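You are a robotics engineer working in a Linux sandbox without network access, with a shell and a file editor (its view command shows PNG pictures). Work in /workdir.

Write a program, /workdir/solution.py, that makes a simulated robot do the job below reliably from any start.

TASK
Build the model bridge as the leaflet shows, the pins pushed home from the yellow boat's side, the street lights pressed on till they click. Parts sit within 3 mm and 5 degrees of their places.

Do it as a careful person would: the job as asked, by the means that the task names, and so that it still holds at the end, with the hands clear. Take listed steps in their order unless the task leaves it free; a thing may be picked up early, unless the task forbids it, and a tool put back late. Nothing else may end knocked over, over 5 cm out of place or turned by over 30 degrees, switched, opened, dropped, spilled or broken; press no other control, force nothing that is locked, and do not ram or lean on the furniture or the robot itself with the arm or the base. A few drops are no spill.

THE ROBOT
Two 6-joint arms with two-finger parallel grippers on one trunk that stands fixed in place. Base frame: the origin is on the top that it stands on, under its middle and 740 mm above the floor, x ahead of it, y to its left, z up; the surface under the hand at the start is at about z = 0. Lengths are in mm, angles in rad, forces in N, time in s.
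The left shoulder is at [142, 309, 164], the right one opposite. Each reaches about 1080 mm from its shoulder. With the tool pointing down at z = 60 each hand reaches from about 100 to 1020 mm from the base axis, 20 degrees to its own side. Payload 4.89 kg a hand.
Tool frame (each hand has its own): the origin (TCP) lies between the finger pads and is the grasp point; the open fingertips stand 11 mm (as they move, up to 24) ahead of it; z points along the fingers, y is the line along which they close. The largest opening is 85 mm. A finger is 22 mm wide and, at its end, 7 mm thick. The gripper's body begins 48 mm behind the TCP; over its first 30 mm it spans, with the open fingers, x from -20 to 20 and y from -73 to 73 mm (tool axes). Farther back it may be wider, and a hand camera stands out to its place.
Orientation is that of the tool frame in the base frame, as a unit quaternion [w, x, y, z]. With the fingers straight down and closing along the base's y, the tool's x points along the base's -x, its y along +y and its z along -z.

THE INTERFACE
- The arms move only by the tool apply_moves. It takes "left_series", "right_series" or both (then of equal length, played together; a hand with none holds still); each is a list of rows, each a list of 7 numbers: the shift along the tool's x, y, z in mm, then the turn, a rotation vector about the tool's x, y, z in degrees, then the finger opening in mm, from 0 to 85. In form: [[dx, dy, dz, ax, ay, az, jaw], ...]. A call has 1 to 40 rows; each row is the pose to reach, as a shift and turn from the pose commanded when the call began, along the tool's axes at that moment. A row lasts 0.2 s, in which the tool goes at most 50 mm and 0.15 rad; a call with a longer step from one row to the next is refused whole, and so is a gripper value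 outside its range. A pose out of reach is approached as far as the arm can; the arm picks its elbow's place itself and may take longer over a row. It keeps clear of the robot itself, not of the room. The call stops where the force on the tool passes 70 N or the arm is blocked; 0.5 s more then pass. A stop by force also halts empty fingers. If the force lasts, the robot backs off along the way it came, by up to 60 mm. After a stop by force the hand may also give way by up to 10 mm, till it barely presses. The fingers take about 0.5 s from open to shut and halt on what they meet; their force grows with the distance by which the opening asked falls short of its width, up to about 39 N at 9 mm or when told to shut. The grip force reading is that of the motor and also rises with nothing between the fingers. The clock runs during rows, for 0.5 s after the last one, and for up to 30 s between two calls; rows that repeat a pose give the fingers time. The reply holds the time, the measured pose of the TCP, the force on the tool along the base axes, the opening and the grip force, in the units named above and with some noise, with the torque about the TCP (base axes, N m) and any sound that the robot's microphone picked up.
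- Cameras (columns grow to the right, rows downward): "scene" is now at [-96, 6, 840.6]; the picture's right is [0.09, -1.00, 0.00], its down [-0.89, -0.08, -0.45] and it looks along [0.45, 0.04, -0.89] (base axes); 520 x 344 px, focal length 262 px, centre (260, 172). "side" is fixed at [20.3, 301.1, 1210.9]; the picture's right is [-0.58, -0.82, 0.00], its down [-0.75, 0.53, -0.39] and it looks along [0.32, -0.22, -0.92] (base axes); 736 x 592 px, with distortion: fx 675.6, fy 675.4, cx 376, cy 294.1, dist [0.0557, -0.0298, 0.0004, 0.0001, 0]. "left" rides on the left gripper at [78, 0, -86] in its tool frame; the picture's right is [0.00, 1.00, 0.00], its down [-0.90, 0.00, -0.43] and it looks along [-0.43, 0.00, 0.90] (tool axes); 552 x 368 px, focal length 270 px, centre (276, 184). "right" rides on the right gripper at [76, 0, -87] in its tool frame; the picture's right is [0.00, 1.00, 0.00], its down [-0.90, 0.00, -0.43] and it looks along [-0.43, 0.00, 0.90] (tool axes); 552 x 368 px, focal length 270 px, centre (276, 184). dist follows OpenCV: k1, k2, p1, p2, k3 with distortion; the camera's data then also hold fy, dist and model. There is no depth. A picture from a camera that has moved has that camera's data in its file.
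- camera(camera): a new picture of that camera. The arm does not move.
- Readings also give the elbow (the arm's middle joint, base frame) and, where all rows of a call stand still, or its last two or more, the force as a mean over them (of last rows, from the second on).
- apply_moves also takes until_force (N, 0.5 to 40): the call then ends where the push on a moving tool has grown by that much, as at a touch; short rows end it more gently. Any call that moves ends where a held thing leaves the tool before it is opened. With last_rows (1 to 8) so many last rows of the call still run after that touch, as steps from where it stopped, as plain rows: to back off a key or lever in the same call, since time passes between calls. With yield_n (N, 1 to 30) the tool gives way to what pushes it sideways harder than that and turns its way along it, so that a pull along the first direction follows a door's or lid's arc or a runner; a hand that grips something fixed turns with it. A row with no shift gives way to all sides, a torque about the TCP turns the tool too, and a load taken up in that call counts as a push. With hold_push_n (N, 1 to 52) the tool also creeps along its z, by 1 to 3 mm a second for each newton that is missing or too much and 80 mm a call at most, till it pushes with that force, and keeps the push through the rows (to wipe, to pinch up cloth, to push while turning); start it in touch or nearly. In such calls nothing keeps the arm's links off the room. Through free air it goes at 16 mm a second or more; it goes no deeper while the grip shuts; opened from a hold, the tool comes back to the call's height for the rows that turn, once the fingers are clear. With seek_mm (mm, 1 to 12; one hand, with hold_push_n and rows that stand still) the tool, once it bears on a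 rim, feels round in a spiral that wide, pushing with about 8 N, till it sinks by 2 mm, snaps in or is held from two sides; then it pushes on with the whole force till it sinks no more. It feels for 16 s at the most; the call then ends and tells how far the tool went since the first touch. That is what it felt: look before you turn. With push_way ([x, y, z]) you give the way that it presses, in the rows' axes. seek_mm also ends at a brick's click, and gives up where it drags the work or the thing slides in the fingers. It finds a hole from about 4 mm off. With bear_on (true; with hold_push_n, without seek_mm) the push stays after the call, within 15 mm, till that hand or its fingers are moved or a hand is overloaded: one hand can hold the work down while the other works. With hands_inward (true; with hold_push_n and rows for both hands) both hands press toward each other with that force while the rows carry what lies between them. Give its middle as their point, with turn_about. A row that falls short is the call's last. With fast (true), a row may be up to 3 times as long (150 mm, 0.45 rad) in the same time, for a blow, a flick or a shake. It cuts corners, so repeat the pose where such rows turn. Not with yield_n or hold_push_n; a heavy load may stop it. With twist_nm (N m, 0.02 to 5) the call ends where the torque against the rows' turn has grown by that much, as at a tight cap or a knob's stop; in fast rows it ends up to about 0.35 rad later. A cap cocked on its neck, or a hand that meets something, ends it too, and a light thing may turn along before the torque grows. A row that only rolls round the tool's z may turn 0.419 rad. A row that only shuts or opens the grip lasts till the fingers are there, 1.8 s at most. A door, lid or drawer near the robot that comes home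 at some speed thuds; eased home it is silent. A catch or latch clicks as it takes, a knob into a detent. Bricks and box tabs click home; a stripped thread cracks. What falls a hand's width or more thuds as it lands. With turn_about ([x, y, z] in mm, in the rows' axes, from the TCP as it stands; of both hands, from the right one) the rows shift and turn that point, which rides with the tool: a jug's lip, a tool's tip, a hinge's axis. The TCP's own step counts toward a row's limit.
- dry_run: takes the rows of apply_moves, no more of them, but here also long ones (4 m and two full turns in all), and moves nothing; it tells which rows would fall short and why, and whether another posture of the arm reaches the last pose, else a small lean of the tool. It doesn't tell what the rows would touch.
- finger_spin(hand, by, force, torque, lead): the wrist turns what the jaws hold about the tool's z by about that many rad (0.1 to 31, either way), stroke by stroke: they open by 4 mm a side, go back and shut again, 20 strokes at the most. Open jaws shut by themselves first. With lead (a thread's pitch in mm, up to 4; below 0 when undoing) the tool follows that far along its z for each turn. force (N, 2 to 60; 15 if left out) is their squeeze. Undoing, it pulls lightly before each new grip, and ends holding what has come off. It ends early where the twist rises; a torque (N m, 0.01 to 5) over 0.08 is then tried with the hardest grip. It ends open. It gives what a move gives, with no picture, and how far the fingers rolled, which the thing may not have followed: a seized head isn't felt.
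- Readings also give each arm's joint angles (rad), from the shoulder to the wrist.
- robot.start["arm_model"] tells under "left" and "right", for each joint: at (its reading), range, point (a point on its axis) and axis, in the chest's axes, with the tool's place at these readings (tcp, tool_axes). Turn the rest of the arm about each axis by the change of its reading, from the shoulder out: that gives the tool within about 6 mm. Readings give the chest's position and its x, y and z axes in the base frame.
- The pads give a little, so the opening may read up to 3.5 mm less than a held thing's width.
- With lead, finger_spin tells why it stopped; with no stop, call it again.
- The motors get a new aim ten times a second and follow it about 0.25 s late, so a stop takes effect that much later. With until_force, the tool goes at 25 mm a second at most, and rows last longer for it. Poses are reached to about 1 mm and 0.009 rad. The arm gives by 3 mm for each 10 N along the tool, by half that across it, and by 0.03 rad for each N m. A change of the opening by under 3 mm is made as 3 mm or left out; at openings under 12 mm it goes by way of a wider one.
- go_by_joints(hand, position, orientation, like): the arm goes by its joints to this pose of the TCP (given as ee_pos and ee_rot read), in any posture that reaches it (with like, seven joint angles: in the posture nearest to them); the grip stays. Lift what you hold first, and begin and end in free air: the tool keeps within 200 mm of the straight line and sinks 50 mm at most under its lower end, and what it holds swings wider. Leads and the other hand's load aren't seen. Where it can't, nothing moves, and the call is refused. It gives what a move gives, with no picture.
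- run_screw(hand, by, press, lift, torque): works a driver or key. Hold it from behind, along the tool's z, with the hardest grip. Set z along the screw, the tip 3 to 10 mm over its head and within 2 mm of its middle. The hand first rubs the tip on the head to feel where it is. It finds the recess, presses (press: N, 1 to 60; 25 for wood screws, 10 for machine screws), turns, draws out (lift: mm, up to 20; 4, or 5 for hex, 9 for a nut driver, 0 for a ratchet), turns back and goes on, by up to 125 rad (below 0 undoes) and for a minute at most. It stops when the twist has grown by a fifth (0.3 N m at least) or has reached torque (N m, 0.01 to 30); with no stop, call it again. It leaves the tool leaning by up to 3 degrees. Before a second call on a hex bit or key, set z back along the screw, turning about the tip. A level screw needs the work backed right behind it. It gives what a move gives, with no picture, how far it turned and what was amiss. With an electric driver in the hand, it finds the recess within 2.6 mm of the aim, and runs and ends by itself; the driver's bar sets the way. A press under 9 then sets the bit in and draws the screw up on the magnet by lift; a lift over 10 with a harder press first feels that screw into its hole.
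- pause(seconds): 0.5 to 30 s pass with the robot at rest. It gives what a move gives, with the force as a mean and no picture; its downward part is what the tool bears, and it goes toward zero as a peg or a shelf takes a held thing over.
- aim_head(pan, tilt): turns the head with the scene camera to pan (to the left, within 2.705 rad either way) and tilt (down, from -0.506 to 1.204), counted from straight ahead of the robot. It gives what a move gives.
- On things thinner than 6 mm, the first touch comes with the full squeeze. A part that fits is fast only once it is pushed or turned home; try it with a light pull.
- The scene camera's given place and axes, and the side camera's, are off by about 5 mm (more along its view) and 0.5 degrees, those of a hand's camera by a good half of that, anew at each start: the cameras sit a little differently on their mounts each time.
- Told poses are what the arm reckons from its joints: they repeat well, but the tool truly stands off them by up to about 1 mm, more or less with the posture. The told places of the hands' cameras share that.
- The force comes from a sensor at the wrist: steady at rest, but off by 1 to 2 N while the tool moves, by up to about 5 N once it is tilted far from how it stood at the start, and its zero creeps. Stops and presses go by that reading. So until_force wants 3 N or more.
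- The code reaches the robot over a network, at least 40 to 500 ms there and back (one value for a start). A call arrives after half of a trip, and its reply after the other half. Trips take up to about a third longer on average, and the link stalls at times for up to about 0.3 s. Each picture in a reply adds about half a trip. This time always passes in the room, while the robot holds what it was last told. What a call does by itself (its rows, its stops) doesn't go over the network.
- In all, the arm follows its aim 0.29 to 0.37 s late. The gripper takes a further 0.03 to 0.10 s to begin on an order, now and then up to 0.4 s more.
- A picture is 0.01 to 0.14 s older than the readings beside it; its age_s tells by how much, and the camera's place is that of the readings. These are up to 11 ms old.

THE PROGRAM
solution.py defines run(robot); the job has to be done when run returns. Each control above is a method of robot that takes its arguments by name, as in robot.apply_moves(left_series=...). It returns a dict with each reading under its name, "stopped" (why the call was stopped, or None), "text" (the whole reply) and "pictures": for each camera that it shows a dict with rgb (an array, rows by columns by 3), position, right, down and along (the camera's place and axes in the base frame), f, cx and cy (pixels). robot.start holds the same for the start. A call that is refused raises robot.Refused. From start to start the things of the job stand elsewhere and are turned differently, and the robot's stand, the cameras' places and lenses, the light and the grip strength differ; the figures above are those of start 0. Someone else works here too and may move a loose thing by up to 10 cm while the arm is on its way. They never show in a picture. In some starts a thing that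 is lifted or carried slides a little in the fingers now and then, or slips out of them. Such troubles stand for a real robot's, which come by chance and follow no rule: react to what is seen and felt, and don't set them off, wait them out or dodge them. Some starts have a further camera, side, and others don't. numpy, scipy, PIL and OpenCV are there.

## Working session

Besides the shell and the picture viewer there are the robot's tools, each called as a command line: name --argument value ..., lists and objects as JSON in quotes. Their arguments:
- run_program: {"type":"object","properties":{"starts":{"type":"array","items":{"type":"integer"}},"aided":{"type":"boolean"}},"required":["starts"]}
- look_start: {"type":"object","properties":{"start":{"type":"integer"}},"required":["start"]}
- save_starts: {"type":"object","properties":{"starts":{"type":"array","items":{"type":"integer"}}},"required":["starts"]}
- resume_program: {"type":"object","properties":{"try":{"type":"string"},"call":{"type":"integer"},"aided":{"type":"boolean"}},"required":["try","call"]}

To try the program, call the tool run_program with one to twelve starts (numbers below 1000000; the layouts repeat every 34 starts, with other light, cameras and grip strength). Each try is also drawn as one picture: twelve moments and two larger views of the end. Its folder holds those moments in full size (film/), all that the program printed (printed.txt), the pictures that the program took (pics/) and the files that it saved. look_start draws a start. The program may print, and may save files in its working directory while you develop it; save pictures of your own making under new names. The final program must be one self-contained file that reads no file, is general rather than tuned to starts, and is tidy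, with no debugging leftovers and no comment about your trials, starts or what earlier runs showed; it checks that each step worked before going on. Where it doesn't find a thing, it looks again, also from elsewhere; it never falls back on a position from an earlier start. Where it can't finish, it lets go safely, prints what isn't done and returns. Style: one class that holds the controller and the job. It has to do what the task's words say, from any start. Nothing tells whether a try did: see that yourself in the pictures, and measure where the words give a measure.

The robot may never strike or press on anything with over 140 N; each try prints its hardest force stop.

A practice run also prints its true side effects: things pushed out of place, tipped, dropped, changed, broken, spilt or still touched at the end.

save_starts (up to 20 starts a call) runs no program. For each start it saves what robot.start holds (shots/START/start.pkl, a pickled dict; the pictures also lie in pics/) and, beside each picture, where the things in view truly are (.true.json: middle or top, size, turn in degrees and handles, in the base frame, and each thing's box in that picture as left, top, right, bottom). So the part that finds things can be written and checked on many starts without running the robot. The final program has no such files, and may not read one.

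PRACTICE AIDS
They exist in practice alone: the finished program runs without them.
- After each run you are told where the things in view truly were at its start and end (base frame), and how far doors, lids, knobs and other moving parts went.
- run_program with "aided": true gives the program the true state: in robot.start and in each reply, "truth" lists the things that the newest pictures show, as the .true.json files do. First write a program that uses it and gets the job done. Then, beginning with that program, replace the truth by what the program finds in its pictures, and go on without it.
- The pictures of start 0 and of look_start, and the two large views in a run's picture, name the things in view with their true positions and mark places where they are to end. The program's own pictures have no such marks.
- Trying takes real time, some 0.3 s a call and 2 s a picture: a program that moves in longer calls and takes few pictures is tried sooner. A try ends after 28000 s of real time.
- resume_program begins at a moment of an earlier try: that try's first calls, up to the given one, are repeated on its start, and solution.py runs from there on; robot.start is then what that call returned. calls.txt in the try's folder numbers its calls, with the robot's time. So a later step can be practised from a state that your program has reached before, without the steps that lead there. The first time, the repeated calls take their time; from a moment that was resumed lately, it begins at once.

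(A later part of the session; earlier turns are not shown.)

```bash
cd /workdir; cat src/d_sight.py; sed -n 1,170p src/e_find.py
```

```text
    # ------------------------------------------------------------------------------------- sight

    def look(self, hand):
        picture = self.robot.camera(camera=hand)["pictures"][hand]
        told = pose(*picture["position"])
        axes = np.transpose([picture[axis] for axis in ("right", "down", "along")])
        told[:3, :3] = Rotation.from_matrix(axes).as_matrix()
        self.mounts[hand].append(inverse(self.tool(hand)) @ told)
        return Record(hand=hand, image=picture["rgb"].astype(np.float32), colours=None, f=picture["f"],
                      centre=np.array([picture["cx"], picture["cy"]]) - 0.5, told=told,
                      tool=told @ inverse(np.mean(self.mounts[hand], axis=0)), gap=self.gap(hand),
                      balls=np.vstack([HEAD_POST, self.balls(OTHER[hand]), self.balls(hand)[:FOREARM_BALLS]]))

    def eye(self, view):
        """Where the camera of a view truly stood."""
        return view.told @ self.mount_error[view.hand]

    @staticmethod
    def pixels(view, points):
        """Columns and rows of points that are given in the camera's frame."""
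        return view.f * points[..., :2] / np.maximum(points[..., 2:], 1.0) + view.centre

    def in_sight(self, view, points, apart_from=()):
        """Which points lie in the picture and are not hidden by the robot or by a known thing."""
        eye = self.eye(view)
        spots = self.pixels(view, carry(inverse(eye), points))
        seen = ((spots > 3) & (spots < np.array(view.image.shape[1::-1]) - 4)).all(1)
        origin = eye[:3, 3]
        lengths = np.linalg.norm(points - origin, axis=1)
        rays = (points - origin) / lengths[:, None]

        def passes(centre, radius):
            along = rays @ (centre - origin)
            nearest = np.clip(along, 0, lengths)
            return seen & (np.sum((centre - origin) ** 2) - 2 * nearest * along + nearest ** 2 < radius ** 2)

        for ball in view.balls:
            seen &= ~passes(ball[:3], ball[3] + 4)
        solids = [(gripper_shape(round(view.gap)), view.tool)]
        solids += [(thing.shape, self.pose_in(view, thing)) for thing in self.known(apart_from)]
        for shape, frame in solids:
            near = np.flatnonzero(passes(carry(frame, shape.middle), shape.radius + 2))
            if len(near):
                back = inverse(frame)
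                seen[near[blocked_by(shape, carry(back, origin), carry(back, points[near] - 4 * rays[near]), 1.0)]] = False
        return seen

    @staticmethod
    def pose_in(view, thing):
        return view.tool @ inverse(thing.grasp) if thing.hand == view.hand else thing.pose

    def outline(self, view, thing, frame):
        """The samples of a thing's edges that a view should show if the thing had this pose."""
        shape, edges = thing.shape, thing.shape.edges
        eye = carry(inverse(frame), self.eye(view)[:3, 3])
        rays = eye - edges[:, :3]
        scale = view.f / np.sum(rays ** 2, axis=1)
        first = np.sum(rays * edges[:, 6:9], axis=1) * edges[:, 12] * scale
        second = np.sum(rays * edges[:, 9:12], axis=1) * edges[:, 13] * scale
        edges = edges[(first * second < 0) | ((np.minimum(first, second) > 3.5) & (edges[:, 14] > 0))]
        edges = edges[~blocked_by(shape, eye, edges[:, :3], -0.15)]
        normals = edges[:, 6:9], edges[:, 9:12]
        edges[:, :3] -= shape.bevel * np.add(*normals) * np.linalg.norm(np.cross(*normals), axis=1, keepdims=True) ** 2
        return np.insert(edges[self.in_sight(view, carry(frame, edges[:, :3]), [thing]), :6], 6, thing is self.plate, 1)

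    def find_edges(self, view, samples, frame, window):
        """Searches across each edge sample (posed in the camera's frame) for the picture's edges.
        In a wide search for the plate's print, mere light and shade on wood do not count."""
        points = carry(frame, samples[:, :3])
        spots = self.pixels(view, points)
        along = self.pixels(view, points + samples[:, 3:6] @ frame[:3, :3].T * points[:, 2:] / view.f) - spots
        length, along = np.minimum(np.linalg.norm(along, axis=1), 1), unit(along)
        across = along[:, ::-1] * (-1, 1)
        steps = np.arange(-2 * window - 3, 2 * window + 4) / 2
        grid = spots[:, None] + steps[:, None] * across[:, None]
        profile = sum(cv2.remap(view.image, (grid + shift * along[:, None]).astype(np.float32), None, cv2.INTER_CUBIC,
                                borderMode=cv2.BORDER_REPLICATE) for shift in (-1.2, 0, 1.2)) / 3
        rising = (profile[:, 5:-1, 0] > profile[:, 1:-5, 0]) | (samples[:, 6:] == 0)
        if window > 4:
            wood = unit(self.wood[view.hand])
            profile -= samples[:, None, 6:] * (profile @ wood)[..., None] * wood
        slope = np.linalg.norm(profile[:, 4:] + profile[:, 3:-1] - profile[:, 1:-3] - profile[:, :-4], axis=2) / 3
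        before, here, after, steps = slope[:, :-2], slope[:, 1:-1], slope[:, 2:], steps[3:-3]
        peaks = np.where(rising & (here >= before) & (here > after) & (here > 3), here ** 2 / (here ** 2 + 64), 0)
        best = np.arange(len(peaks)), (peaks * np.exp(-1.5 * (steps / window) ** 2)).argmax(1)
        bend = np.minimum(before[best] - 2 * here[best] + after[best], -1e-6)
        offset = steps[best[1]] + np.clip(0.25 * (before[best] - after[best]) / bend, -0.25, 0.25)
        gain = np.c_[across, -np.sum(across * points[:, :2], axis=1) / points[:, 2]] * view.f / points[:, 2:]
        levers = gain[:, :, None] * np.c_[samples[:, :3], np.ones(len(samples))][:, None]
        return Record(peaks=peaks, offset=offset, strength=peaks[best], length=length, levers=levers.reshape(-1, 12))

    def best_overlay(self, slopes, peaks, state):
        """The step of a fit that puts the most samples on edges. Slopes are in pixels for each unit of it."""
        window, rows = peaks.shape[1] // 4, np.arange(len(peaks))
        guesses = np.zeros((1, len(state)))
        for width in np.geomspace(window / 2.5, 0.3, 8):
            spread = np.linalg.cholesky(np.linalg.inv(np.eye(len(state)) + slopes.T @ slopes / (len(rows) * width ** 2)))
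            guesses = np.vstack([guesses, np.resize(guesses, (300, len(state)))
                                 + self.chance.normal(size=(300, len(state))) @ spread.T])
            blur = 1.6 + 0.7 * width
            padded = np.pad(peaks, ((0, 0), (int(2 * blur) + 1,) * 2))
            merit = np.max([np.roll(padded, step, axis=1) * np.exp(-0.5 * (step / blur) ** 2)
                            for step in range(-int(2 * blur), int(2 * blur) + 1)], axis=0)
            columns = np.clip(2 * guesses @ slopes.T + merit.shape[1] / 2, 0, merit.shape[1] - 1).astype(int)
            guesses = guesses[np.argsort(0.3 * np.sum((state + guesses) ** 2, axis=1) - merit[rows, columns].sum(1))[:10]]
        return guesses[0]

    def fit(self, sights, poses_for, spreads, windows):
        """Finds the small changes that lay the edge samples of sights, each (view, samples), onto the
        pictures' edges. poses_for(changes) gives each sight's pose in its camera's frame."""
        spreads = np.asarray(spreads, float)
        state = np.zeros(len(spreads))
        used = [index for index, (_, samples) in enumerate(sights) if len(samples) > 3]
        for window in windows if used else ():
            frames = np.array(poses_for(state * spreads))
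            rates = np.array([poses_for((state + 1e-3 * step) * spreads) for step in np.eye(len(state))])
            rates = (rates - frames)[:, :, :3].reshape(len(state), -1, 12) / 1e-3
            found = [self.find_edges(*sights[index], frames[index], window) for index in used]
            slopes = np.vstack([edges.levers @ rates[:, index].T for index, edges in zip(used, found)])
            if window > 4 and len(state) <= 6:
                few = slice(None, None, 1 + len(slopes) // 500)
                peaks = np.vstack([edges.peaks * edges.length[:, None] for edges in found])
                state += self.best_overlay(slopes[few], peaks[few].astype(np.float32), state)
                continue
            offsets, weights = np.hstack([(edges.offset, edges.strength * edges.length) for edges in found])
            step = np.zeros(len(state))
            for tolerance in (window / 2, window / 3, window / 4):
                pulls = slopes.T * weights / (1 + ((slopes @ step - offsets) / tolerance) ** 2) ** 2
                step = np.linalg.solve(np.eye(len(state)) + pulls @ slopes, pulls @ offsets - state)
            state += step
        return state * spreads

    def calibrate(self, views):
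        """Fits the mounting errors of both hand cameras to the plate's print and to the open fingers."""
        plate = self.plate

        def moved(change):
            mounts = {hand: self.mount_error[hand] @ twist(change[3 + 6 * side:]) for side, hand in enumerate(HANDS)}
            return plate.pose @ twist([*change[:2], 0, 0, 0, change[2]]), mounts

        def poses_for(change):
            frame, mounts = moved(change)
            backs = [inverse(view.told @ mounts[view.hand]) for view in views]
            return ([back @ pose(*slack) @ frame for back, slack in zip(backs, change[15:].reshape(-1, 3))]
                    + [back @ view.tool for back, view in zip(backs, views)])

        for pads, windows in (([], (12, 10, 8, 6, 5, 3, 2)), (pad_edges(), (4, 3, 2, 2))):
            sights = [(view, self.outline(view, plate, plate.pose)) for view in views] + [(view, pads) for view in views]
            spreads = [10, 10, 0.05] + [3, 3, 4, 0.006, 0.006, 0.006] * 2 + [0.3] * 3 * len(views)
            plate.pose, self.mount_error = moved(self.fit(sights, poses_for, spreads, windows))

    # ------------------------------------------------------------------------------ finding things

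    def learn_wood(self, views):
        """Takes the table's colour, as one camera shows it, for the measure of all other colours."""
        points = lattice((50, 650), (-450, 450), 15).reshape(-1, 3)
        samples = np.vstack([self.read(view, view.image, points[self.in_sight(view, points)]) for view in views])
        hues = np.diff(np.log(samples + 8), axis=1)
        usual = np.argsort(np.linalg.norm(hues - np.median(hues, axis=0), axis=1))[:len(hues) // 2]
        self.wood[views[0].hand] = np.median(samples[usual], axis=0)

    def find_table(self, views):
        grid = lattice((-200, 1000), (-900, 900), 8)
        wood = sum(self.read(view, self.colours(view)["wood"].astype(int), grid) for view in views)
        wood = cv2.morphologyEx((wood > 0).astype(np.uint8), cv2.MORPH_OPEN, np.ones((5, 5)))
        _, labels, stats, _ = cv2.connectedComponentsWithStats(wood)
        cells = grid[labels == 1 + stats[1:, 4].argmax()]
        self.table = [tuple(np.percentile(cells[:, axis], (0.5, 99.5))) for axis in (0, 1)]

    def read(self, view, layer, points):
        """The values of a picture-sized layer where the points appear; zero outside it."""
        spots = np.rint(self.pixels(view, carry(inverse(self.eye(view)), points))).astype(int)
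        inside = ((spots >= 0) & (spots < layer.shape[1::-1])).all(-1)
        values = layer[spots[..., 1] * inside, spots[..., 0] * inside]
        values[~inside] = 0
        return values

    def colours(self, view):
        """For each colour of the kit, where a picture may show it."""
        if view.colours is None:
            image = cv2.GaussianBlur(view.image, (0, 0), 0.8)
            tone = np.log((image + 8) / (self.wood[view.hand] + 8))
            red, blue, light = tone[..., 0] - tone[..., 1], tone[..., 2] - tone[..., 1], tone.mean(2)
            dull = (abs(red + 0.45 * blue) < 0.15) & (blue < 0.5) & (blue > -0.2)
            plain = dull & (blue - red > 0.14 + 0.3 * np.clip(light, 0, 0.4))
            green = (red < -0.2) & (blue < 0.2) & ~dull
            wood = dull & ~plain
            view.colours = {
                "wood": wood & (blue - red < 0.1), "paper": ~wood, "black": plain & (light < -0.15), "grey": plain & (light < 0.35),
                "white": plain & (light > -0.4), "red": red > 0.3, "yellow": (blue < -0.25) & (abs(red - 0.1) < 0.2),
                "green": green, "print": green | (blue > 0.45) & (red < -0.4),
                "shade": dull & (image[..., 1] < 0.88 * cv2.morphologyEx(image[..., 1], cv2.MORPH_CLOSE, np.ones((11, 11))))}
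        return view.colours

    def evidence(self, view, thing):
        """+1 where a picture shows a thing's colour unexplained, -1 where the thing is not, else 0."""
        plain = ("black", "grey", "white", "paper")
        colour = thing.kind.colour
        alike = plain if colour in plain else (colour, "paper", "print" if colour == "green" else colour)
        hidden, explained = np.zeros((2, *view.image.shape[:2]), np.uint8)
        back = inverse(self.eye(view))
        cells = carry(back, lattice(*self.table, 10).reshape(-1, 3))
        explained[:] = 1
        cv2.fillConvexPoly(explained, cv2.convexHull(self.pixels(view, cells[cells[:, 2] > 30]).astype(np.int32)), 0)
        pieces = [(colour, carry(view.tool, corners)) for _, corners in gripper_shape(round(view.gap)).pieces]
        pieces += [(colour, ball[:3] + ball[3] * BALL) for ball in view.balls]
        pieces += [(tag, carry(self.pose_in(view, other), corners)) for other in self.known([thing])
                   for tag, corners in other.shape.pieces
                   if tag in alike or colour == "shade" or np.ptp(other.shape.corners[:, 2]) > 17 and other is not self.plate]
        for tag, corners in pieces:
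            corners = carry(back, corners)
            if corners[:, 2].min() > 0 or corners[:, 2].mean() > 60:
                contour = cv2.convexHull(np.clip(self.pixels(view, corners), -2e4, 2e4).round().astype(np.int32))
                cv2.fillConvexPoly(explained if tag in alike or colour == "shade" else hidden, contour, 1)
        shown = self.colours(view)[colour]
        return (np.where(shown, 1, hidden - 1.0) * (cv2.dilate(explained, np.ones((5, 5))) == 0)).astype(np.int8)

    def match(self, kind, rest, spots, layers, propped):
        """The pose near some spots in which a thing covers most of the evidence in layers. A thing that is
        propped on others may also lie higher or lower than its rest, and lean."""
        centre = pose(*carry(rest, kind.focus))
        rest = inverse(centre) @ rest
        points, normals = carry(rest, kind.probes[:, :3]), kind.probes[:, 3:6] @ rest[:3, :3].T
        size = np.linalg.norm(points[:, :2], axis=1).max()
        freedom = np.array([size, size, 40 * propped, 1.2 * propped, 1.2 * propped, 1.5])
        planes = np.c_[normals, -np.sum(normals * points, axis=1)].T.astype(np.float32)
        points = np.c_[points, np.ones(len(points))].T.astype(np.float32)
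        guesses = self.chance.normal(0, 0.2 * freedom, (700, 6))
        guesses[:, :2], guesses[:, 5] = self.chance.choice(spots[:, :2], 700), self.chance.uniform(0, 2 * np.pi, 700)
        rounds = 25 if propped else 11
        for spread, kept in zip(np.geomspace(0.3, 0.008, rounds), np.geomspace(40, 4, rounds).astype(int)):
            frames = np.tile(centre, (len(guesses), 1, 1))
            frames[:, :3, :3] = Rotation.from_euler("xyz", guesses[:, 3:]).as_matrix()
            frames[:, :3, 3] += guesses[:, :3]
            scores = np.zeros(len(guesses))
            for view, layer in layers:
                seen_from = (inverse(self.eye(view)) @ frames).astype(np.float32)
                x, y, z = (seen_from[:, :3] @ points).swapaxes(0, 1)
                scale = view.f / np.maximum(z, 60)
                columns = np.clip(x * scale + np.float32(view.centre[0] + 1.5), 0, layer.shape[1] + 1).astype(int)
                rows = np.clip(y * scale + np.float32(view.centre[1] + 1.5), 0, layer.shape[0] + 1).astype(int)
                areas = np.maximum(np.linalg.inv(seen_from)[:, :, 3] @ planes, 0) / np.sqrt(x * x + y * y + z * z)
                scores += (np.pad(layer, 1)[rows, columns] * areas) @ kind.probes[:, 6]
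            order = np.argsort(-scores)[:kept]
            guesses = np.vstack([guesses[order], self.chance.normal(guesses[np.resize(order, 200)], spread * freedom)])
        return frames[order[0]] @ rest

    def refine(self, thing, frame, views, spreads=ON_TABLE, passes=((12, 3), (5, 3, 2)), axes=None):
        """The nearby pose in which a thing's edges fit the pictures best. Spreads tell how far it is likely
        to be off along and about some axes; these are the base's, at the thing's focus, unless given."""
        axes = pose(*carry(frame, thing.kind.focus)) if axes is None else axes
        backs = np.array([inverse(self.eye(view)) @ axes for view in views])
        for windows in passes:
            sights, local = [(view, self.outline(view, thing, frame)) for view in views], inverse(axes) @ frame
            frame = axes @ twist(self.fit(sights, lambda by: backs @ twist(by) @ local, spreads, windows)) @ local
        return frame

    def colour_share(self, thing, frame, views):
        """The share of a thing's visible skin that shows its colour, and how much of it is visible."""
        probes = thing.kind.probes
        points, normals = carry(frame, probes[:, :3]), probes[:, 3:6] @ frame[:3, :3].T
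        right = visible = 0.0
        for view in views:
            facing = np.maximum(np.sum(unit(self.eye(view)[:3, 3] - points) * normals, axis=1), 0)
            facing *= np.abs(probes[:, 6])
            weights = facing * self.in_sight(view, points, [thing]) / (facing.sum() + 1e-9)
            right += weights @ (self.read(view, self.colours(view)[thing.kind.colour], points) == (probes[:, 6] > 0))
            visible += weights.sum()
        return right / (visible + 1e-9), visible

    def edge_share(self, thing, frame, views):
        """The share of a thing's visible outline that lies on edges of the pictures."""
        hits, total = 0.0, 3.0
        for view in views:
            samples = self.outline(view, thing, frame)
            if len(samples):
                edges = self.find_edges(view, samples, inverse(self.eye(view)) @ frame, 4)
                hits += edges.length @ (edges.strength / (1 + (edges.offset / 1.3) ** 4))
                total += edges.length.sum()
        return hits / total

    def mark_share(self, thing, frame, views):
        """How well the pictures show the mark that tells which way round a thing is."""
        if thing.kind.mark is None:
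            return 1.0
        points = carry(frame, thing.kind.marks)
        hits = [self.read(view, self.colours(view)[thing.kind.mark], points[self.in_sight(view, points, [thing])])
                for view in views]
        return min(1.0, 0.5 + np.concatenate([[0.5], *hits]).mean())

    def search(self, thing, views):
        """Looks for a thing all over the table; gives how well the best pose fits, and that pose."""
        kind = thing.kind
        layers = [(view, self.evidence(view, thing)) for view in views]
        found = [self.search_lying(thing, layers, rest) for rest in kind.rests]
        if thing.fallen:
            found += [self.search_lying(thing, layers, fall) for fall in kind.falls]
            found += [self.search_lying(thing, layers, pose(z=height) @ rest, propped=True)
                      for rest in kind.rests[:1] + kind.falls for height in (15, 50)]
            found += [self.search_bridge(thing, views)] if self.free_places(kind) else []
        return max(found, key=lambda result: result[0])

    def search_lying(self, thing, layers, rest, propped=False):
        """The best fit, and its pose, for a thing that lies in one way."""
        kind = thing.kind
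        points = carry(rest, kind.probes[:, :3])
        grid = lattice(*np.add(self.table, (12, -12)), 4, np.percentile(points[:, 2], 30))
        votes = np.array([self.read(view, layer, grid) for view, layer in layers])
        share = ((votes > 0).sum(0) / (np.abs(votes).sum(0) + 0.5)).astype(np.float32)
        width = np.sqrt(ConvexHull(points[:, :2]).volume)
        density = cv2.GaussianBlur(share ** 2, (0, 0), width / 14)
        best = 0.0, None
        for _ in range(3 if propped else 9):
            peak = np.unravel_index(density.argmax(), density.shape)
            if density[peak] < 0.03 or best[0] > 0.65:
                break
            around = np.linalg.norm(grid - grid[peak], axis=2) < 0.6 * width + 8
            density[around] = 0
            around &= share >= 0.6 * share[around].max()
            spots, support = grid[around], (votes[:, around] != 0).mean(1)
            support /= [np.linalg.norm(view.told[:3, 3] - spots.mean(0)) for view, _ in layers]
```

```bash
cd /workdir; sed -n 171,400p src/e_find.py
```

```text
            chosen = [layers[index] for index in np.argsort(-support)[:5 + int(width / 50)]
                      if support[index] > 0.1 * support.max()]
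            near = [view for view, _ in chosen]
            frame = self.match(kind, rest, spots, chosen, propped)
            if self.colour_share(thing, frame, near)[0] < 0.5 or propped and len(near) < 2:
                continue
            frame = max((nudged(frame, kind.focus, [0, 0, 0, 0, 0, np.radians(turn)]) for turn in kind.lookalikes),
                        key=lambda way: self.edge_share(thing, way, near[:3]) * self.mark_share(thing, way, near))
            frame = self.refine(thing, frame, near, ANYHOW if propped else ON_TABLE,
                                [(8 + int(width / 25), 3)] * (1 + propped) + [(5, 3, 2)])
            score = self.fits(thing, frame, near) * self.mark_share(thing, frame, near) - 0.08 * propped
            if score > best[0] and self.is_possible(thing, frame, near):
                best = score, levelled(kind, frame) if propped else frame
        return best

    def is_possible(self, thing, frame, views):
        """Whether a thing in this pose would be on the table, outside the known things, and in fair sight."""
        points = carry(frame, thing.shape.skin[:, :3])
        inside = max((np.mean(distance_to(other.shape, carry(inverse(other.pose), points)) < -2)
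                      for other in self.known([thing]) if other.hand is None), default=0)
        visible = self.colour_share(thing, frame, views)[1]
        return self.on_table(carry(frame, thing.kind.focus), 10) and inside < 0.15 and visible > 0.8

    def on_table(self, point, margin):
        return all(low + margin < at < high - margin for at, (low, high) in zip(point, self.table))

    def search_bridge(self, part, views):
        """The best fit, and its pose, for a part that is more or less in one of its places."""
        kind = part.kind
        frame = max((self.plate.pose @ pose(*-kind.way * short) @ place for place in self.free_places(kind)
                     for short in range(0, kind.lead, 4)), key=lambda frame: self.fits(part, frame, views))
        frame = levelled(kind, self.refine(part, frame, views, (1.5, 1.5, 1.5, 0.02, 0.02, 0.02), [(5, 3), (3, 2)]))
        return self.fits(part, frame, views) * (self.colour_share(part, frame, views)[1] > 0.5), frame

    def fits(self, thing, frame, views):
        return self.colour_share(thing, frame, views)[0] * self.edge_share(thing, frame, views)

    def missing(self):
        return [thing for thing in self.things if thing.pose is None and thing is not self.rack]

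    def locate(self, views):
        """Looks for every thing whose place is not known, the large ones first."""
        for thing in sorted(self.missing(), key=lambda thing: (thing is self.cradle, -np.ptp(thing.kind.probes[:, :3]))):
            score, frame = self.search(thing, views)
            if score > 0.42:
                thing.pose = frame
            racked = [part.pose for part in self.known() if part.kind.name == "truss" and abs(part.pose[2, 3] - 8) < 2]
            if thing.kind.name == "truss" and len(racked) == 2:
                self.rack.pose = racked[0] @ pose((inverse(racked[0]) @ racked[1])[0, 3] / 2, 0, -8)

    def survey(self, turn=0):
        """Pictures of the whole table from both hands."""
        views = []
        for hand in HANDS:
            self.use(hand)
            for x, y, z, facing in SURVEY:
                with suppress(RuntimeError):
                    self.travel(hand, overhead(hand, x, y, z, facing + turn))
                    views.append(self.look(hand))
        return views

    def look_round(self, point, count=3):
        """Pictures of one spot from several sides."""
        hand = min(HANDS, key=lambda hand: np.linalg.norm(self.tool(hand)[:3, 3] - point))
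        self.use(hand)
        choices = [(turn, pose(*point, rz=turn) @ pose(ry=180 - tilt) @ pose(40, 0, -230 - 2 * tilt))
                   for tilt in (0, 25) for turn in range(0, 360, 30)]
        choices.sort(key=lambda choice: angle_of(inverse(self.tool(hand)) @ choice[1]) + 40 * choice[1][2, 2])
        views, turns = [], []
        for turn, tool in choices:
            fresh = all(abs((turn - other + 180) % 360 - 180) >= 60 for other in turns)
            if fresh and len(views) < count and self.room(hand, tool[None], 85)[0] > 15:
                with suppress(RuntimeError):
                    self.travel(hand, tool)
                    if self.held(hand) is None and self.jaw[hand] < 85:
                        self.set_jaw(hand, 85)
                    views.append(self.look(hand))
                    turns.append(turn)
        return views

    def find_again(self, parts, views=()):
        """Finds parts that are not where they were: first near that place, then all over the table."""
        spots = thinned(np.array([carry(part.pose, part.kind.focus) * (1, 1, 0) for part in parts]), 150)
        views = views or [view for spot in spots for view in self.look_round(spot)]
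        self.follow_bridge(views)
        lost = [(part, part.pose) for part in [*parts, *self.gone(views)]]
        for part, _ in lost:
            part.pose = part.place = None
        self.locate(views)
        if any(part.pose is None for part, _ in lost):
            self.look_everywhere(views)
        for part, before in lost:
            part.hard_to_see = part.pose is not None and np.linalg.norm((part.pose - before)[:3, 3]) < 4

    def look_everywhere(self, views=()):
        """Searches new pictures of the whole table for what is missing, also for parts that have fallen over."""
        views = [*views, *self.survey(turn=self.chance.choice(SIDES) * self.chance.uniform(25, 50))]
        self.locate(views)
        for part in self.parts:
            part.fallen |= part.pose is None
        self.locate(views)

    def gone(self, views):
        """The loose parts that the pictures should show, but do not."""
        result = []
        for part in self.loose():
            near = [view for view in views if np.linalg.norm((view.told - part.pose)[:3, 3]) < 1.25 * view.told[2, 3] + 40]
            if part.hand is None and self.colour_share(part, part.pose, near)[1] > 0.5:
                frame = self.refine(part, part.pose, near, passes=[(3, 2)])
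                if self.fits(part, frame, near) < (0.1 if part.hard_to_see else 0.35):
                    result.append(part)
        return result

    def measure_grip(self, part, view):
        """Measures how a part sits in the fingers. It may have slid down, turned in them, or been pushed; the
        less likely that is, the better the picture has to bear it out."""
        pads = view.tool @ pose(z=fingertip(view.gap) - 8)
        pads = pads @ pose(ry=np.degrees(np.arctan2(pads[2, 0], pads[2, 2])))
        expected = inverse(pads) @ view.tool @ inverse(part.grasp)
        score, best = 0.25, pads @ expected
        trials = [(pose(z=-down), 0.6, 0.15 + down / 12, 0.006, down / 160) for down in (0, 4, 8)]
        trials.append((pose(), 0.6, 0.15, 0.08, 0.08))
        trials += [(pose(ry=turn), 5, 5, 0.08, 0.13) for turn in (0, -12, 12, -25, 25, -40, 40, -60, 60, -85, 85)]
        for start, sideways, down, turning, doubt in trials:
            if start[0, 2] and score > 0.5:
                break
            frame = self.refine(part, pads @ start @ expected, [view], (sideways, 0.15, down, 0.003, turning, 0.003),
                                [(24, 5), (8, 3, 2)] if turning > 0.01 else [(7, 3), (3, 2)], pads)
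            score, best = max((score, best), (self.fits(part, frame, [view]) - doubt, frame), key=lambda found: found[0])
        part.grasp = inverse(best) @ view.tool

    def move_bridge(self, frame):
        self.plate.pose = frame
        for part in self.parts:
            if part.place is not None:
                part.pose = frame @ part.place

    def follow_bridge(self, views):
        """Measures the plate, which may have slid. It counts as lost if the pictures should show it, but do not."""
        plate, before = self.plate, self.plate.pose
        if sum(len(self.outline(view, plate, before)) for view in views) < 30:
            return
        for window, needed in ((6, 0.55), (20, 0.7), (50, 0.7)):
            spreads = window / 2, window / 2, 0, 0, 0, window / 500
            self.move_bridge(self.refine(plate, before, views, spreads, [(window, 3)]))
            self.plate_lost = self.edge_share(plate, plate.pose, views) < needed
            if not self.plate_lost:
                return
        self.move_bridge(before)

    def find_plate(self):
        views = self.survey()
        self.follow_bridge(views)
        if self.plate_lost:
            score, frame = self.search(self.plate, views)
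            if score > 0.25:
                self.move_bridge(frame)
                self.follow_bridge(views)
        if self.plate_lost:
            raise RuntimeError("the base plate was not found")
```

```bash
cd /workdir; sed -n 1,270p src/f_job.py
```

```text
    # ------------------------------------------------------------------------------------ planning

    def free_places(self, kind):
        taken = [part.place[:3, 3] for part in self.parts if part.kind is kind and part.place is not None]
        return [place for place in kind.places if all(np.linalg.norm(place[:3, 3] - spot) > 10 for spot in taken)]

    def misfit(self, kind, frame, place):
        """How a part in some pose lies to a place: how far short of it, whether partly in, and whether home."""
        frame = inverse(self.plate.pose) @ frame
        place = min((place @ twin for twin in kind.twins), key=lambda twin: angle_of(inverse(twin) @ frame))
        offset = carry(place, kind.shape.middle) - carry(frame, kind.shape.middle)
        short, aside, turn = offset @ kind.way, np.linalg.norm(np.cross(offset, kind.way)), turn_of(inverse(place) @ frame)
        turn = np.degrees(np.linalg.norm(turn if kind.axis is None else np.cross(turn, kind.axis)))
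        return Record(place=place, short=short, entered=aside < 5 and -6 < short < kind.lead - 2 and turn < 12,
                      home=aside < 2.6 and -6 < short < 2 and turn < 4)

    def lodged(self, part):
        """How a loose part lies to the free place that it has partly gone into; or None."""
        fits = (self.misfit(part.kind, part.pose, place) for place in self.free_places(part.kind))
        return next((fit for fit in fits if fit.entered), None)

    @staticmethod
    def strain(hand, tools):
        """How awkward tool poses are for an arm."""
        lean = np.degrees(np.arccos(np.clip(-tools[:, 2, 2], -1, 1)))
        stretch = np.maximum(np.linalg.norm(tools[:, :3, 3] - shoulder(hand), axis=1) - 550, 0)
        strain = (lean / 30) ** 2 + stretch / 250 + (posture(hand, tools)[:, 5] / 3.5) ** 4
        return np.where((lean < 80) & np.isfinite(strain), strain, np.inf)

    def hand_room(self, hand, part, tool, width, clear):
        """The room that the hand has to take or leave a part at a tool pose, and to carry it between there and
        a pose that is clear of it; and the best opening."""
        closed = self.room(hand, np.array([tool, *line(tool, clear, 15)]), width, apart_from=[part]).min()
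        best = -np.inf, width
        for opening in (width + 16, width + 9):
            if closed > 0 and best[0] < min(closed, 5):
                tools = np.array([tool @ pose(z=-back) for back in (0, 15, 30, HOVER, 75)])
                best = max(best, (min(closed, self.room(hand, tools, opening, apart_from=[part]).min()), opening))
        return best

    def plan(self, parts, goals, approaches=None):
        """The easiest transfer of one of these parts to one of these goals, or None. Each goal is reached from
        its approach, or else from above."""
        kind, holder = parts[0].kind, parts[0].hand
        if len(goals) == 0:
            return None
        grasps = [Record(frame=parts[0].grasp, width=parts[0].width, cost=0)] if holder else kind.grasps
        frames = np.array([grasp.frame for grasp in grasps])
        approaches = pose(z=LIFT) @ goals if approaches is None else approaches
        goals, approaches = ([frame @ twin for frame in group for twin in kind.twins] for group in (goals, approaches))
        ends = np.array([goal @ frames for goal in goals])
        costs = np.zeros((2, len(parts), *ends.shape[:2])) + [grasp.cost for grasp in grasps]
        for side, hand in enumerate(HANDS):
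            costs[side] += self.strain(hand, ends.reshape(-1, 4, 4)).reshape(ends.shape[:2])
            for index, part in enumerate(parts):
                starts = part.pose @ frames
                costs[side, index] += np.linalg.norm((ends - starts)[..., 3], axis=2) / 400
                costs[side, index] += (0 if hand == holder else np.inf) if holder else self.strain(hand, starts)
                for failed_hand, tool in part.failed:
                    for tools in (starts, ends):
                        alike = np.abs((tools - tool) * (1, 1, 1, 0.01)).max(axis=(-1, -2)) < 0.2
                        costs[side, index] += 6 * alike * (failed_hand == hand)
        rooms, best = {}, None

        def room(hand, part, tool, width, clear):
            key = hand, width, *np.rint(tool[:3] * (20, 20, 20, 1)).ravel()
            if key not in rooms:
                rooms[key] = self.hand_room(hand, part, tool, width, clear)
            return rooms[key]

        for side, index, goal, grasp in zip(*np.unravel_index(np.argsort(costs, axis=None), costs.shape)):
            cost, hand, part, width = costs[side, index, goal, grasp], HANDS[side], parts[index], grasps[grasp].width
            if cost >= (best.cost if best else np.inf):
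                break
            start = part.pose @ frames[grasp]
            take = (30, width) if holder else room(hand, part, start, width, pose(z=LIFT) @ start)
            leave = room(hand, part, ends[goal, grasp], width, approaches[goal] @ frames[grasp]) if take[0] > 1 else take
            cost += sum(0.5 * max(0, 8 - space) for space, _ in (take, leave))
            if leave[0] > 1 and (best is None or cost < best.cost):
                best = Record(cost=cost, hand=hand, part=part, grasp=frames[grasp], width=width, goal=goals[goal],
                              opening=take[1], release=leave[1], room=min(take[0], leave[0]), place=None, lodged=False,
                              pull=None)
        return best

    def plan_fitting(self, parts):
        """A transfer that fits one of these parts, or None. One that is partly in is finished first."""
        kind, plate = parts[0].kind, self.plate.pose
        begun = [part for part in parts if self.lodged(part)][:1]
        places = [self.lodged(begun[0]).place] if begun else self.free_places(kind)
        job = self.plan(begun or parts, plate @ places, plate @ [way_in(kind, place)[0] for place in places])
        if job:
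            job.place, job.lodged = places[0] if begun else inverse(plate) @ job.goal, bool(begun)
        return job

    def free_spots(self, part):
        """A few spots on the table, in easy reach, with the most space for setting a part down."""
        spots = lattice((130, 620), np.add(self.table[1], (110, -110)), 20, 5).reshape(-1, 3)
        space = np.min([distance_to(thing.shape, carry(inverse(thing.pose), spots)) for thing in self.known([part])]
                       + [np.linalg.norm((spots - shoulder(hand))[:, :2], axis=1) - 200 for hand in HANDS]
                       + [np.linalg.norm(spots, axis=1) - 140], axis=0)
        merit = np.minimum(space, part.shape.radius + 55) - 0.03 * np.linalg.norm(spots - part.pose[:3, 3], axis=1)
        for _ in range(3):
            spot = spots[merit.argmax()]
            merit[np.linalg.norm(spots - spot, axis=1) < 120] = -np.inf
            yield pose(*spot[:2])

    def resting_places(self, part, rest):
        outline = thinned(np.vstack([part.shape.corners, part.shape.edges[:, :3], part.shape.skin[:, :3]]), 8)
        frames = [spot @ pose(rz=turn) @ rest for spot in self.free_spots(part)
                  for turn in range(0, 360 // len(part.kind.twins) if rest[2, 2] > 0.9 else 360, 45)]
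        return [frame for frame in frames if all(
            distance_to(thing.shape, carry(inverse(thing.pose) @ frame, outline)).min() > 10 for thing in self.known([part]))]

    def plan_detour(self, part, rest, plan_onward):
        """A transfer of a part to a free spot, chosen so that the job after it is easy; or None."""
        start, onward = part.pose, []
        places = self.resting_places(part, rest)
        if self.plan([part], places) is None:
            return None
        for part.pose in places:
            job = plan_onward()
            onward += [(job.cost, part.pose)] if job else []
        part.pose = start
        for slack in (1.5, np.inf):
            job = self.plan([part], [frame for cost, frame in onward if cost < min(cost for cost, _ in onward) + slack])
            if job:
                return job
        return None

    def plan_step(self, part):
        """A transfer that fits a part or stands it on a free spot, or None."""
        return self.plan_fitting([part]) or self.plan([part], self.resting_places(part, part.kind.upright))

    def plan_clearing(self, part):
        """A transfer that takes away a loose part which is in the way of another, or None."""
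        others = sorted((other for other in self.loose() if other is not part),
                        key=lambda other: -np.linalg.norm((other.pose - part.pose)[:3, 3]))
        poses = [other.pose for other in others]
        plans = [lambda: self.plan_fitting([part])]
        plans += [lambda rest=rest: self.plan([part], self.resting_places(part, rest))
                  for rest in [part.kind.upright] + part.kind.falls]
        for other in others:
            other.pose = None
        wanted, in_the_way = next((plan for plan in plans if plan()), None), []
        for other, frame in zip(others, poses):
            other.pose = frame
            if wanted and not wanted():
                other.pose = None
                in_the_way.append(other)
        for other, frame in zip(others, poses):
            other.pose = frame
        for other in in_the_way:
            onward = wanted if len(in_the_way) == 1 else lambda: Record(cost=0)
            job = self.plan_detour(other, other.kind.upright, onward)
            if job:
                return job
        return None

    def plan_turning(self, part):
        """A transfer that lays a part on a free spot, turned at random; or None."""
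        rests = [part.kind.upright] + part.kind.falls
        places = self.chance.permutation([place for rest in rests for place in self.resting_places(part, rest)])
        return next(filter(None, (self.plan([part], places[first::6]) for first in range(6))), None)

    def plan_dragging(self, part):
        """A job in which the shut fingertips draw a part into the open by its top; or None."""
        skin = carry(part.pose, part.shape.skin[:, :3])
        tops = skin[skin[:, 2] > skin[:, 2].max() - 1.5]
        top = tops[np.linalg.norm(tops - skin.mean(0), axis=1).argmin()]
        tools = [pose(*top, ry=180, rz=turn) @ pose(z=-fingertip(0)) for turn in range(0, 360, 15)]

        def space(pull):
            return min(distance_to(thing.shape, carry(inverse(thing.pose), skin + pull + 3 * Z)).min()
                       for thing in self.known([part]))

        pulls = [carry(pose(rz=turn), length * X) for length in (30, 70, 130) for turn in range(0, 360, 15)]
        pulls = [pull for pull in pulls if self.on_table(top + pull, 90)
                 and all(space(share * pull) > min(space(0) - 2, 0) for share in np.linspace(0.1, 1, 10))]
        for pull in sorted(pulls, key=lambda pull: 0.1 * np.linalg.norm(pull) - min(space(pull), 30))[:5]:
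            for hand, tool in sorted(itertools.product(HANDS, tools), key=lambda way: self.strain(way[0], way[1][None])):
                if self.room(hand, np.array([tool, *line(tool, pose(*pull) @ tool, 10)]), 0, apart_from=[part]).min() > 2:
                    return Record(hand=hand, part=part, tool=tool, pull=pull, opening=20, release=20)
        return None

    def next_job(self, parts):
        """A transfer that fits one of these parts, or else a job that makes this possible; or None."""
        job = self.plan_fitting(parts)
        if job is None or job.room < 2 and not job.lodged:
            detours = [self.plan_detour(part, part.kind.upright, lambda: self.plan_fitting([part])) for part in parts]
            job = min((detour for detour in detours if detour and (job is None or detour.room > 3)),
                      key=lambda detour: detour.cost, default=job)
        for part in parts:
            for fall in part.kind.falls if part.pose[2, 2] < 0.9 else ():
                job = job or self.plan_detour(part, fall, lambda: self.plan_step(part))
        for plan, part in itertools.product((self.plan_clearing, self.plan_turning, self.plan_dragging), parts):
            job = job or plan(part)
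        return job

    # -------------------------------------------------------------------------------------- skills

    def pick(self, job):
        """Takes hold of a part; tells whether all was still as it had been planned for."""
        hand, part = job.hand, job.part
        self.use(hand)
        for above in (150, 0):
            self.travel(hand, part.pose @ job.grasp @ pose(z=-HOVER), above, job.opening)
            view = self.look(hand)
            before, round_part = part.pose, part.kind.axis is Z and part.pose[2, 2] > 0.9
            part.pose = self.refine(part, before, [view], (*ON_TABLE[:5], 0 if round_part else 0.2))
            gone = self.gone([view])
            if gone or np.linalg.norm((part.pose - before)[:3, 3]) > 5:
                self.find_again([part, *gone])
                return False
        tool = part.pose @ job.grasp
        self.settle(hand, tool @ pose(z=-HOVER + 10))
        if not self.slide(hand, tool, step=5.0, until_force=7):
            raise RuntimeError(f"the fingers met something on their way to the {part.kind.name}")
        self.settle(hand, tool)
        tool = self.tool(hand)
        self.set_jaw(hand, 0)
        if not -3.6 < self.gap(hand) - job.width < 2.5:
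            raise RuntimeError(f"the fingers did not get hold of the {part.kind.name}")
        error = inverse(part.pose @ job.grasp) @ tool
        part.hand, part.width = hand, job.width
        part.grasp = job.grasp @ twist([error[0, 3], 0, error[2, 3], 0, turn_of(error)[1], 0])
        return True

    def feel_in(self, hand, goal, way):
        """Moves gently to a goal until the tool is there or stuck. A touch may be a mere graze or a bevel, so each
        one is followed by a slow, short push, and the tool gives way to the side that this push urges it to."""
        def short():
            return (goal - self.tool(hand))[:3, 3] @ way

        def resistance():
            return (unloaded - self.force(hand)) @ way

        unloaded = self.force(hand)
        push, most = (2.5, 10) if way[2] < -0.5 else (4.5, 3.5)
        for _ in range(6):
            self.slide(hand, pose(*1.3 * way) @ goal, step=3.0, until_force=4)
            touch = short()
            if touch < 1:
                break
            self.shift(hand, min(push, touch + 1.3) * way, step=1.0, rest=2)
            for _ in range(4):
                urge = self.force(hand) - unloaded + resistance() * way
                if resistance() < 2 or np.linalg.norm(urge) < 0.9:
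                    break
                goal = pose(*0.5 * unit(urge)) @ goal
                self.shift(hand, 0.5 * unit(urge), rest=2)
            if touch - short() < 1 and resistance() > 2 or resistance() > most:
                break

    def push_home(self, hand, way, unloaded):
        """Pushes a held pin on, a little at a time, until its head bears on the truss."""
        for _ in range(8):
            if (unloaded - self.force(hand)) @ way < 3:
                self.shift(hand, 0.8 * way, rest=2)

    def press_on(self, hand):
        """Presses a held part down until it clicks."""
        for force in (28, 42):
            if not self.held(hand).clicked:
                self.send(hand, [self.aim[hand]] * 8, hold_push_n=force, push_way=(-self.aim[hand][2, :3]).tolist())

    def let_go(self, hand, opening):
        """Eases off any push, opens the fingers and draws them back."""
        push = self.force(hand)[2]
        if push > 4:
            self.shift(hand, Z * push * (0.15 + 0.15 * self.aim[hand][2, 2] ** 2))
```

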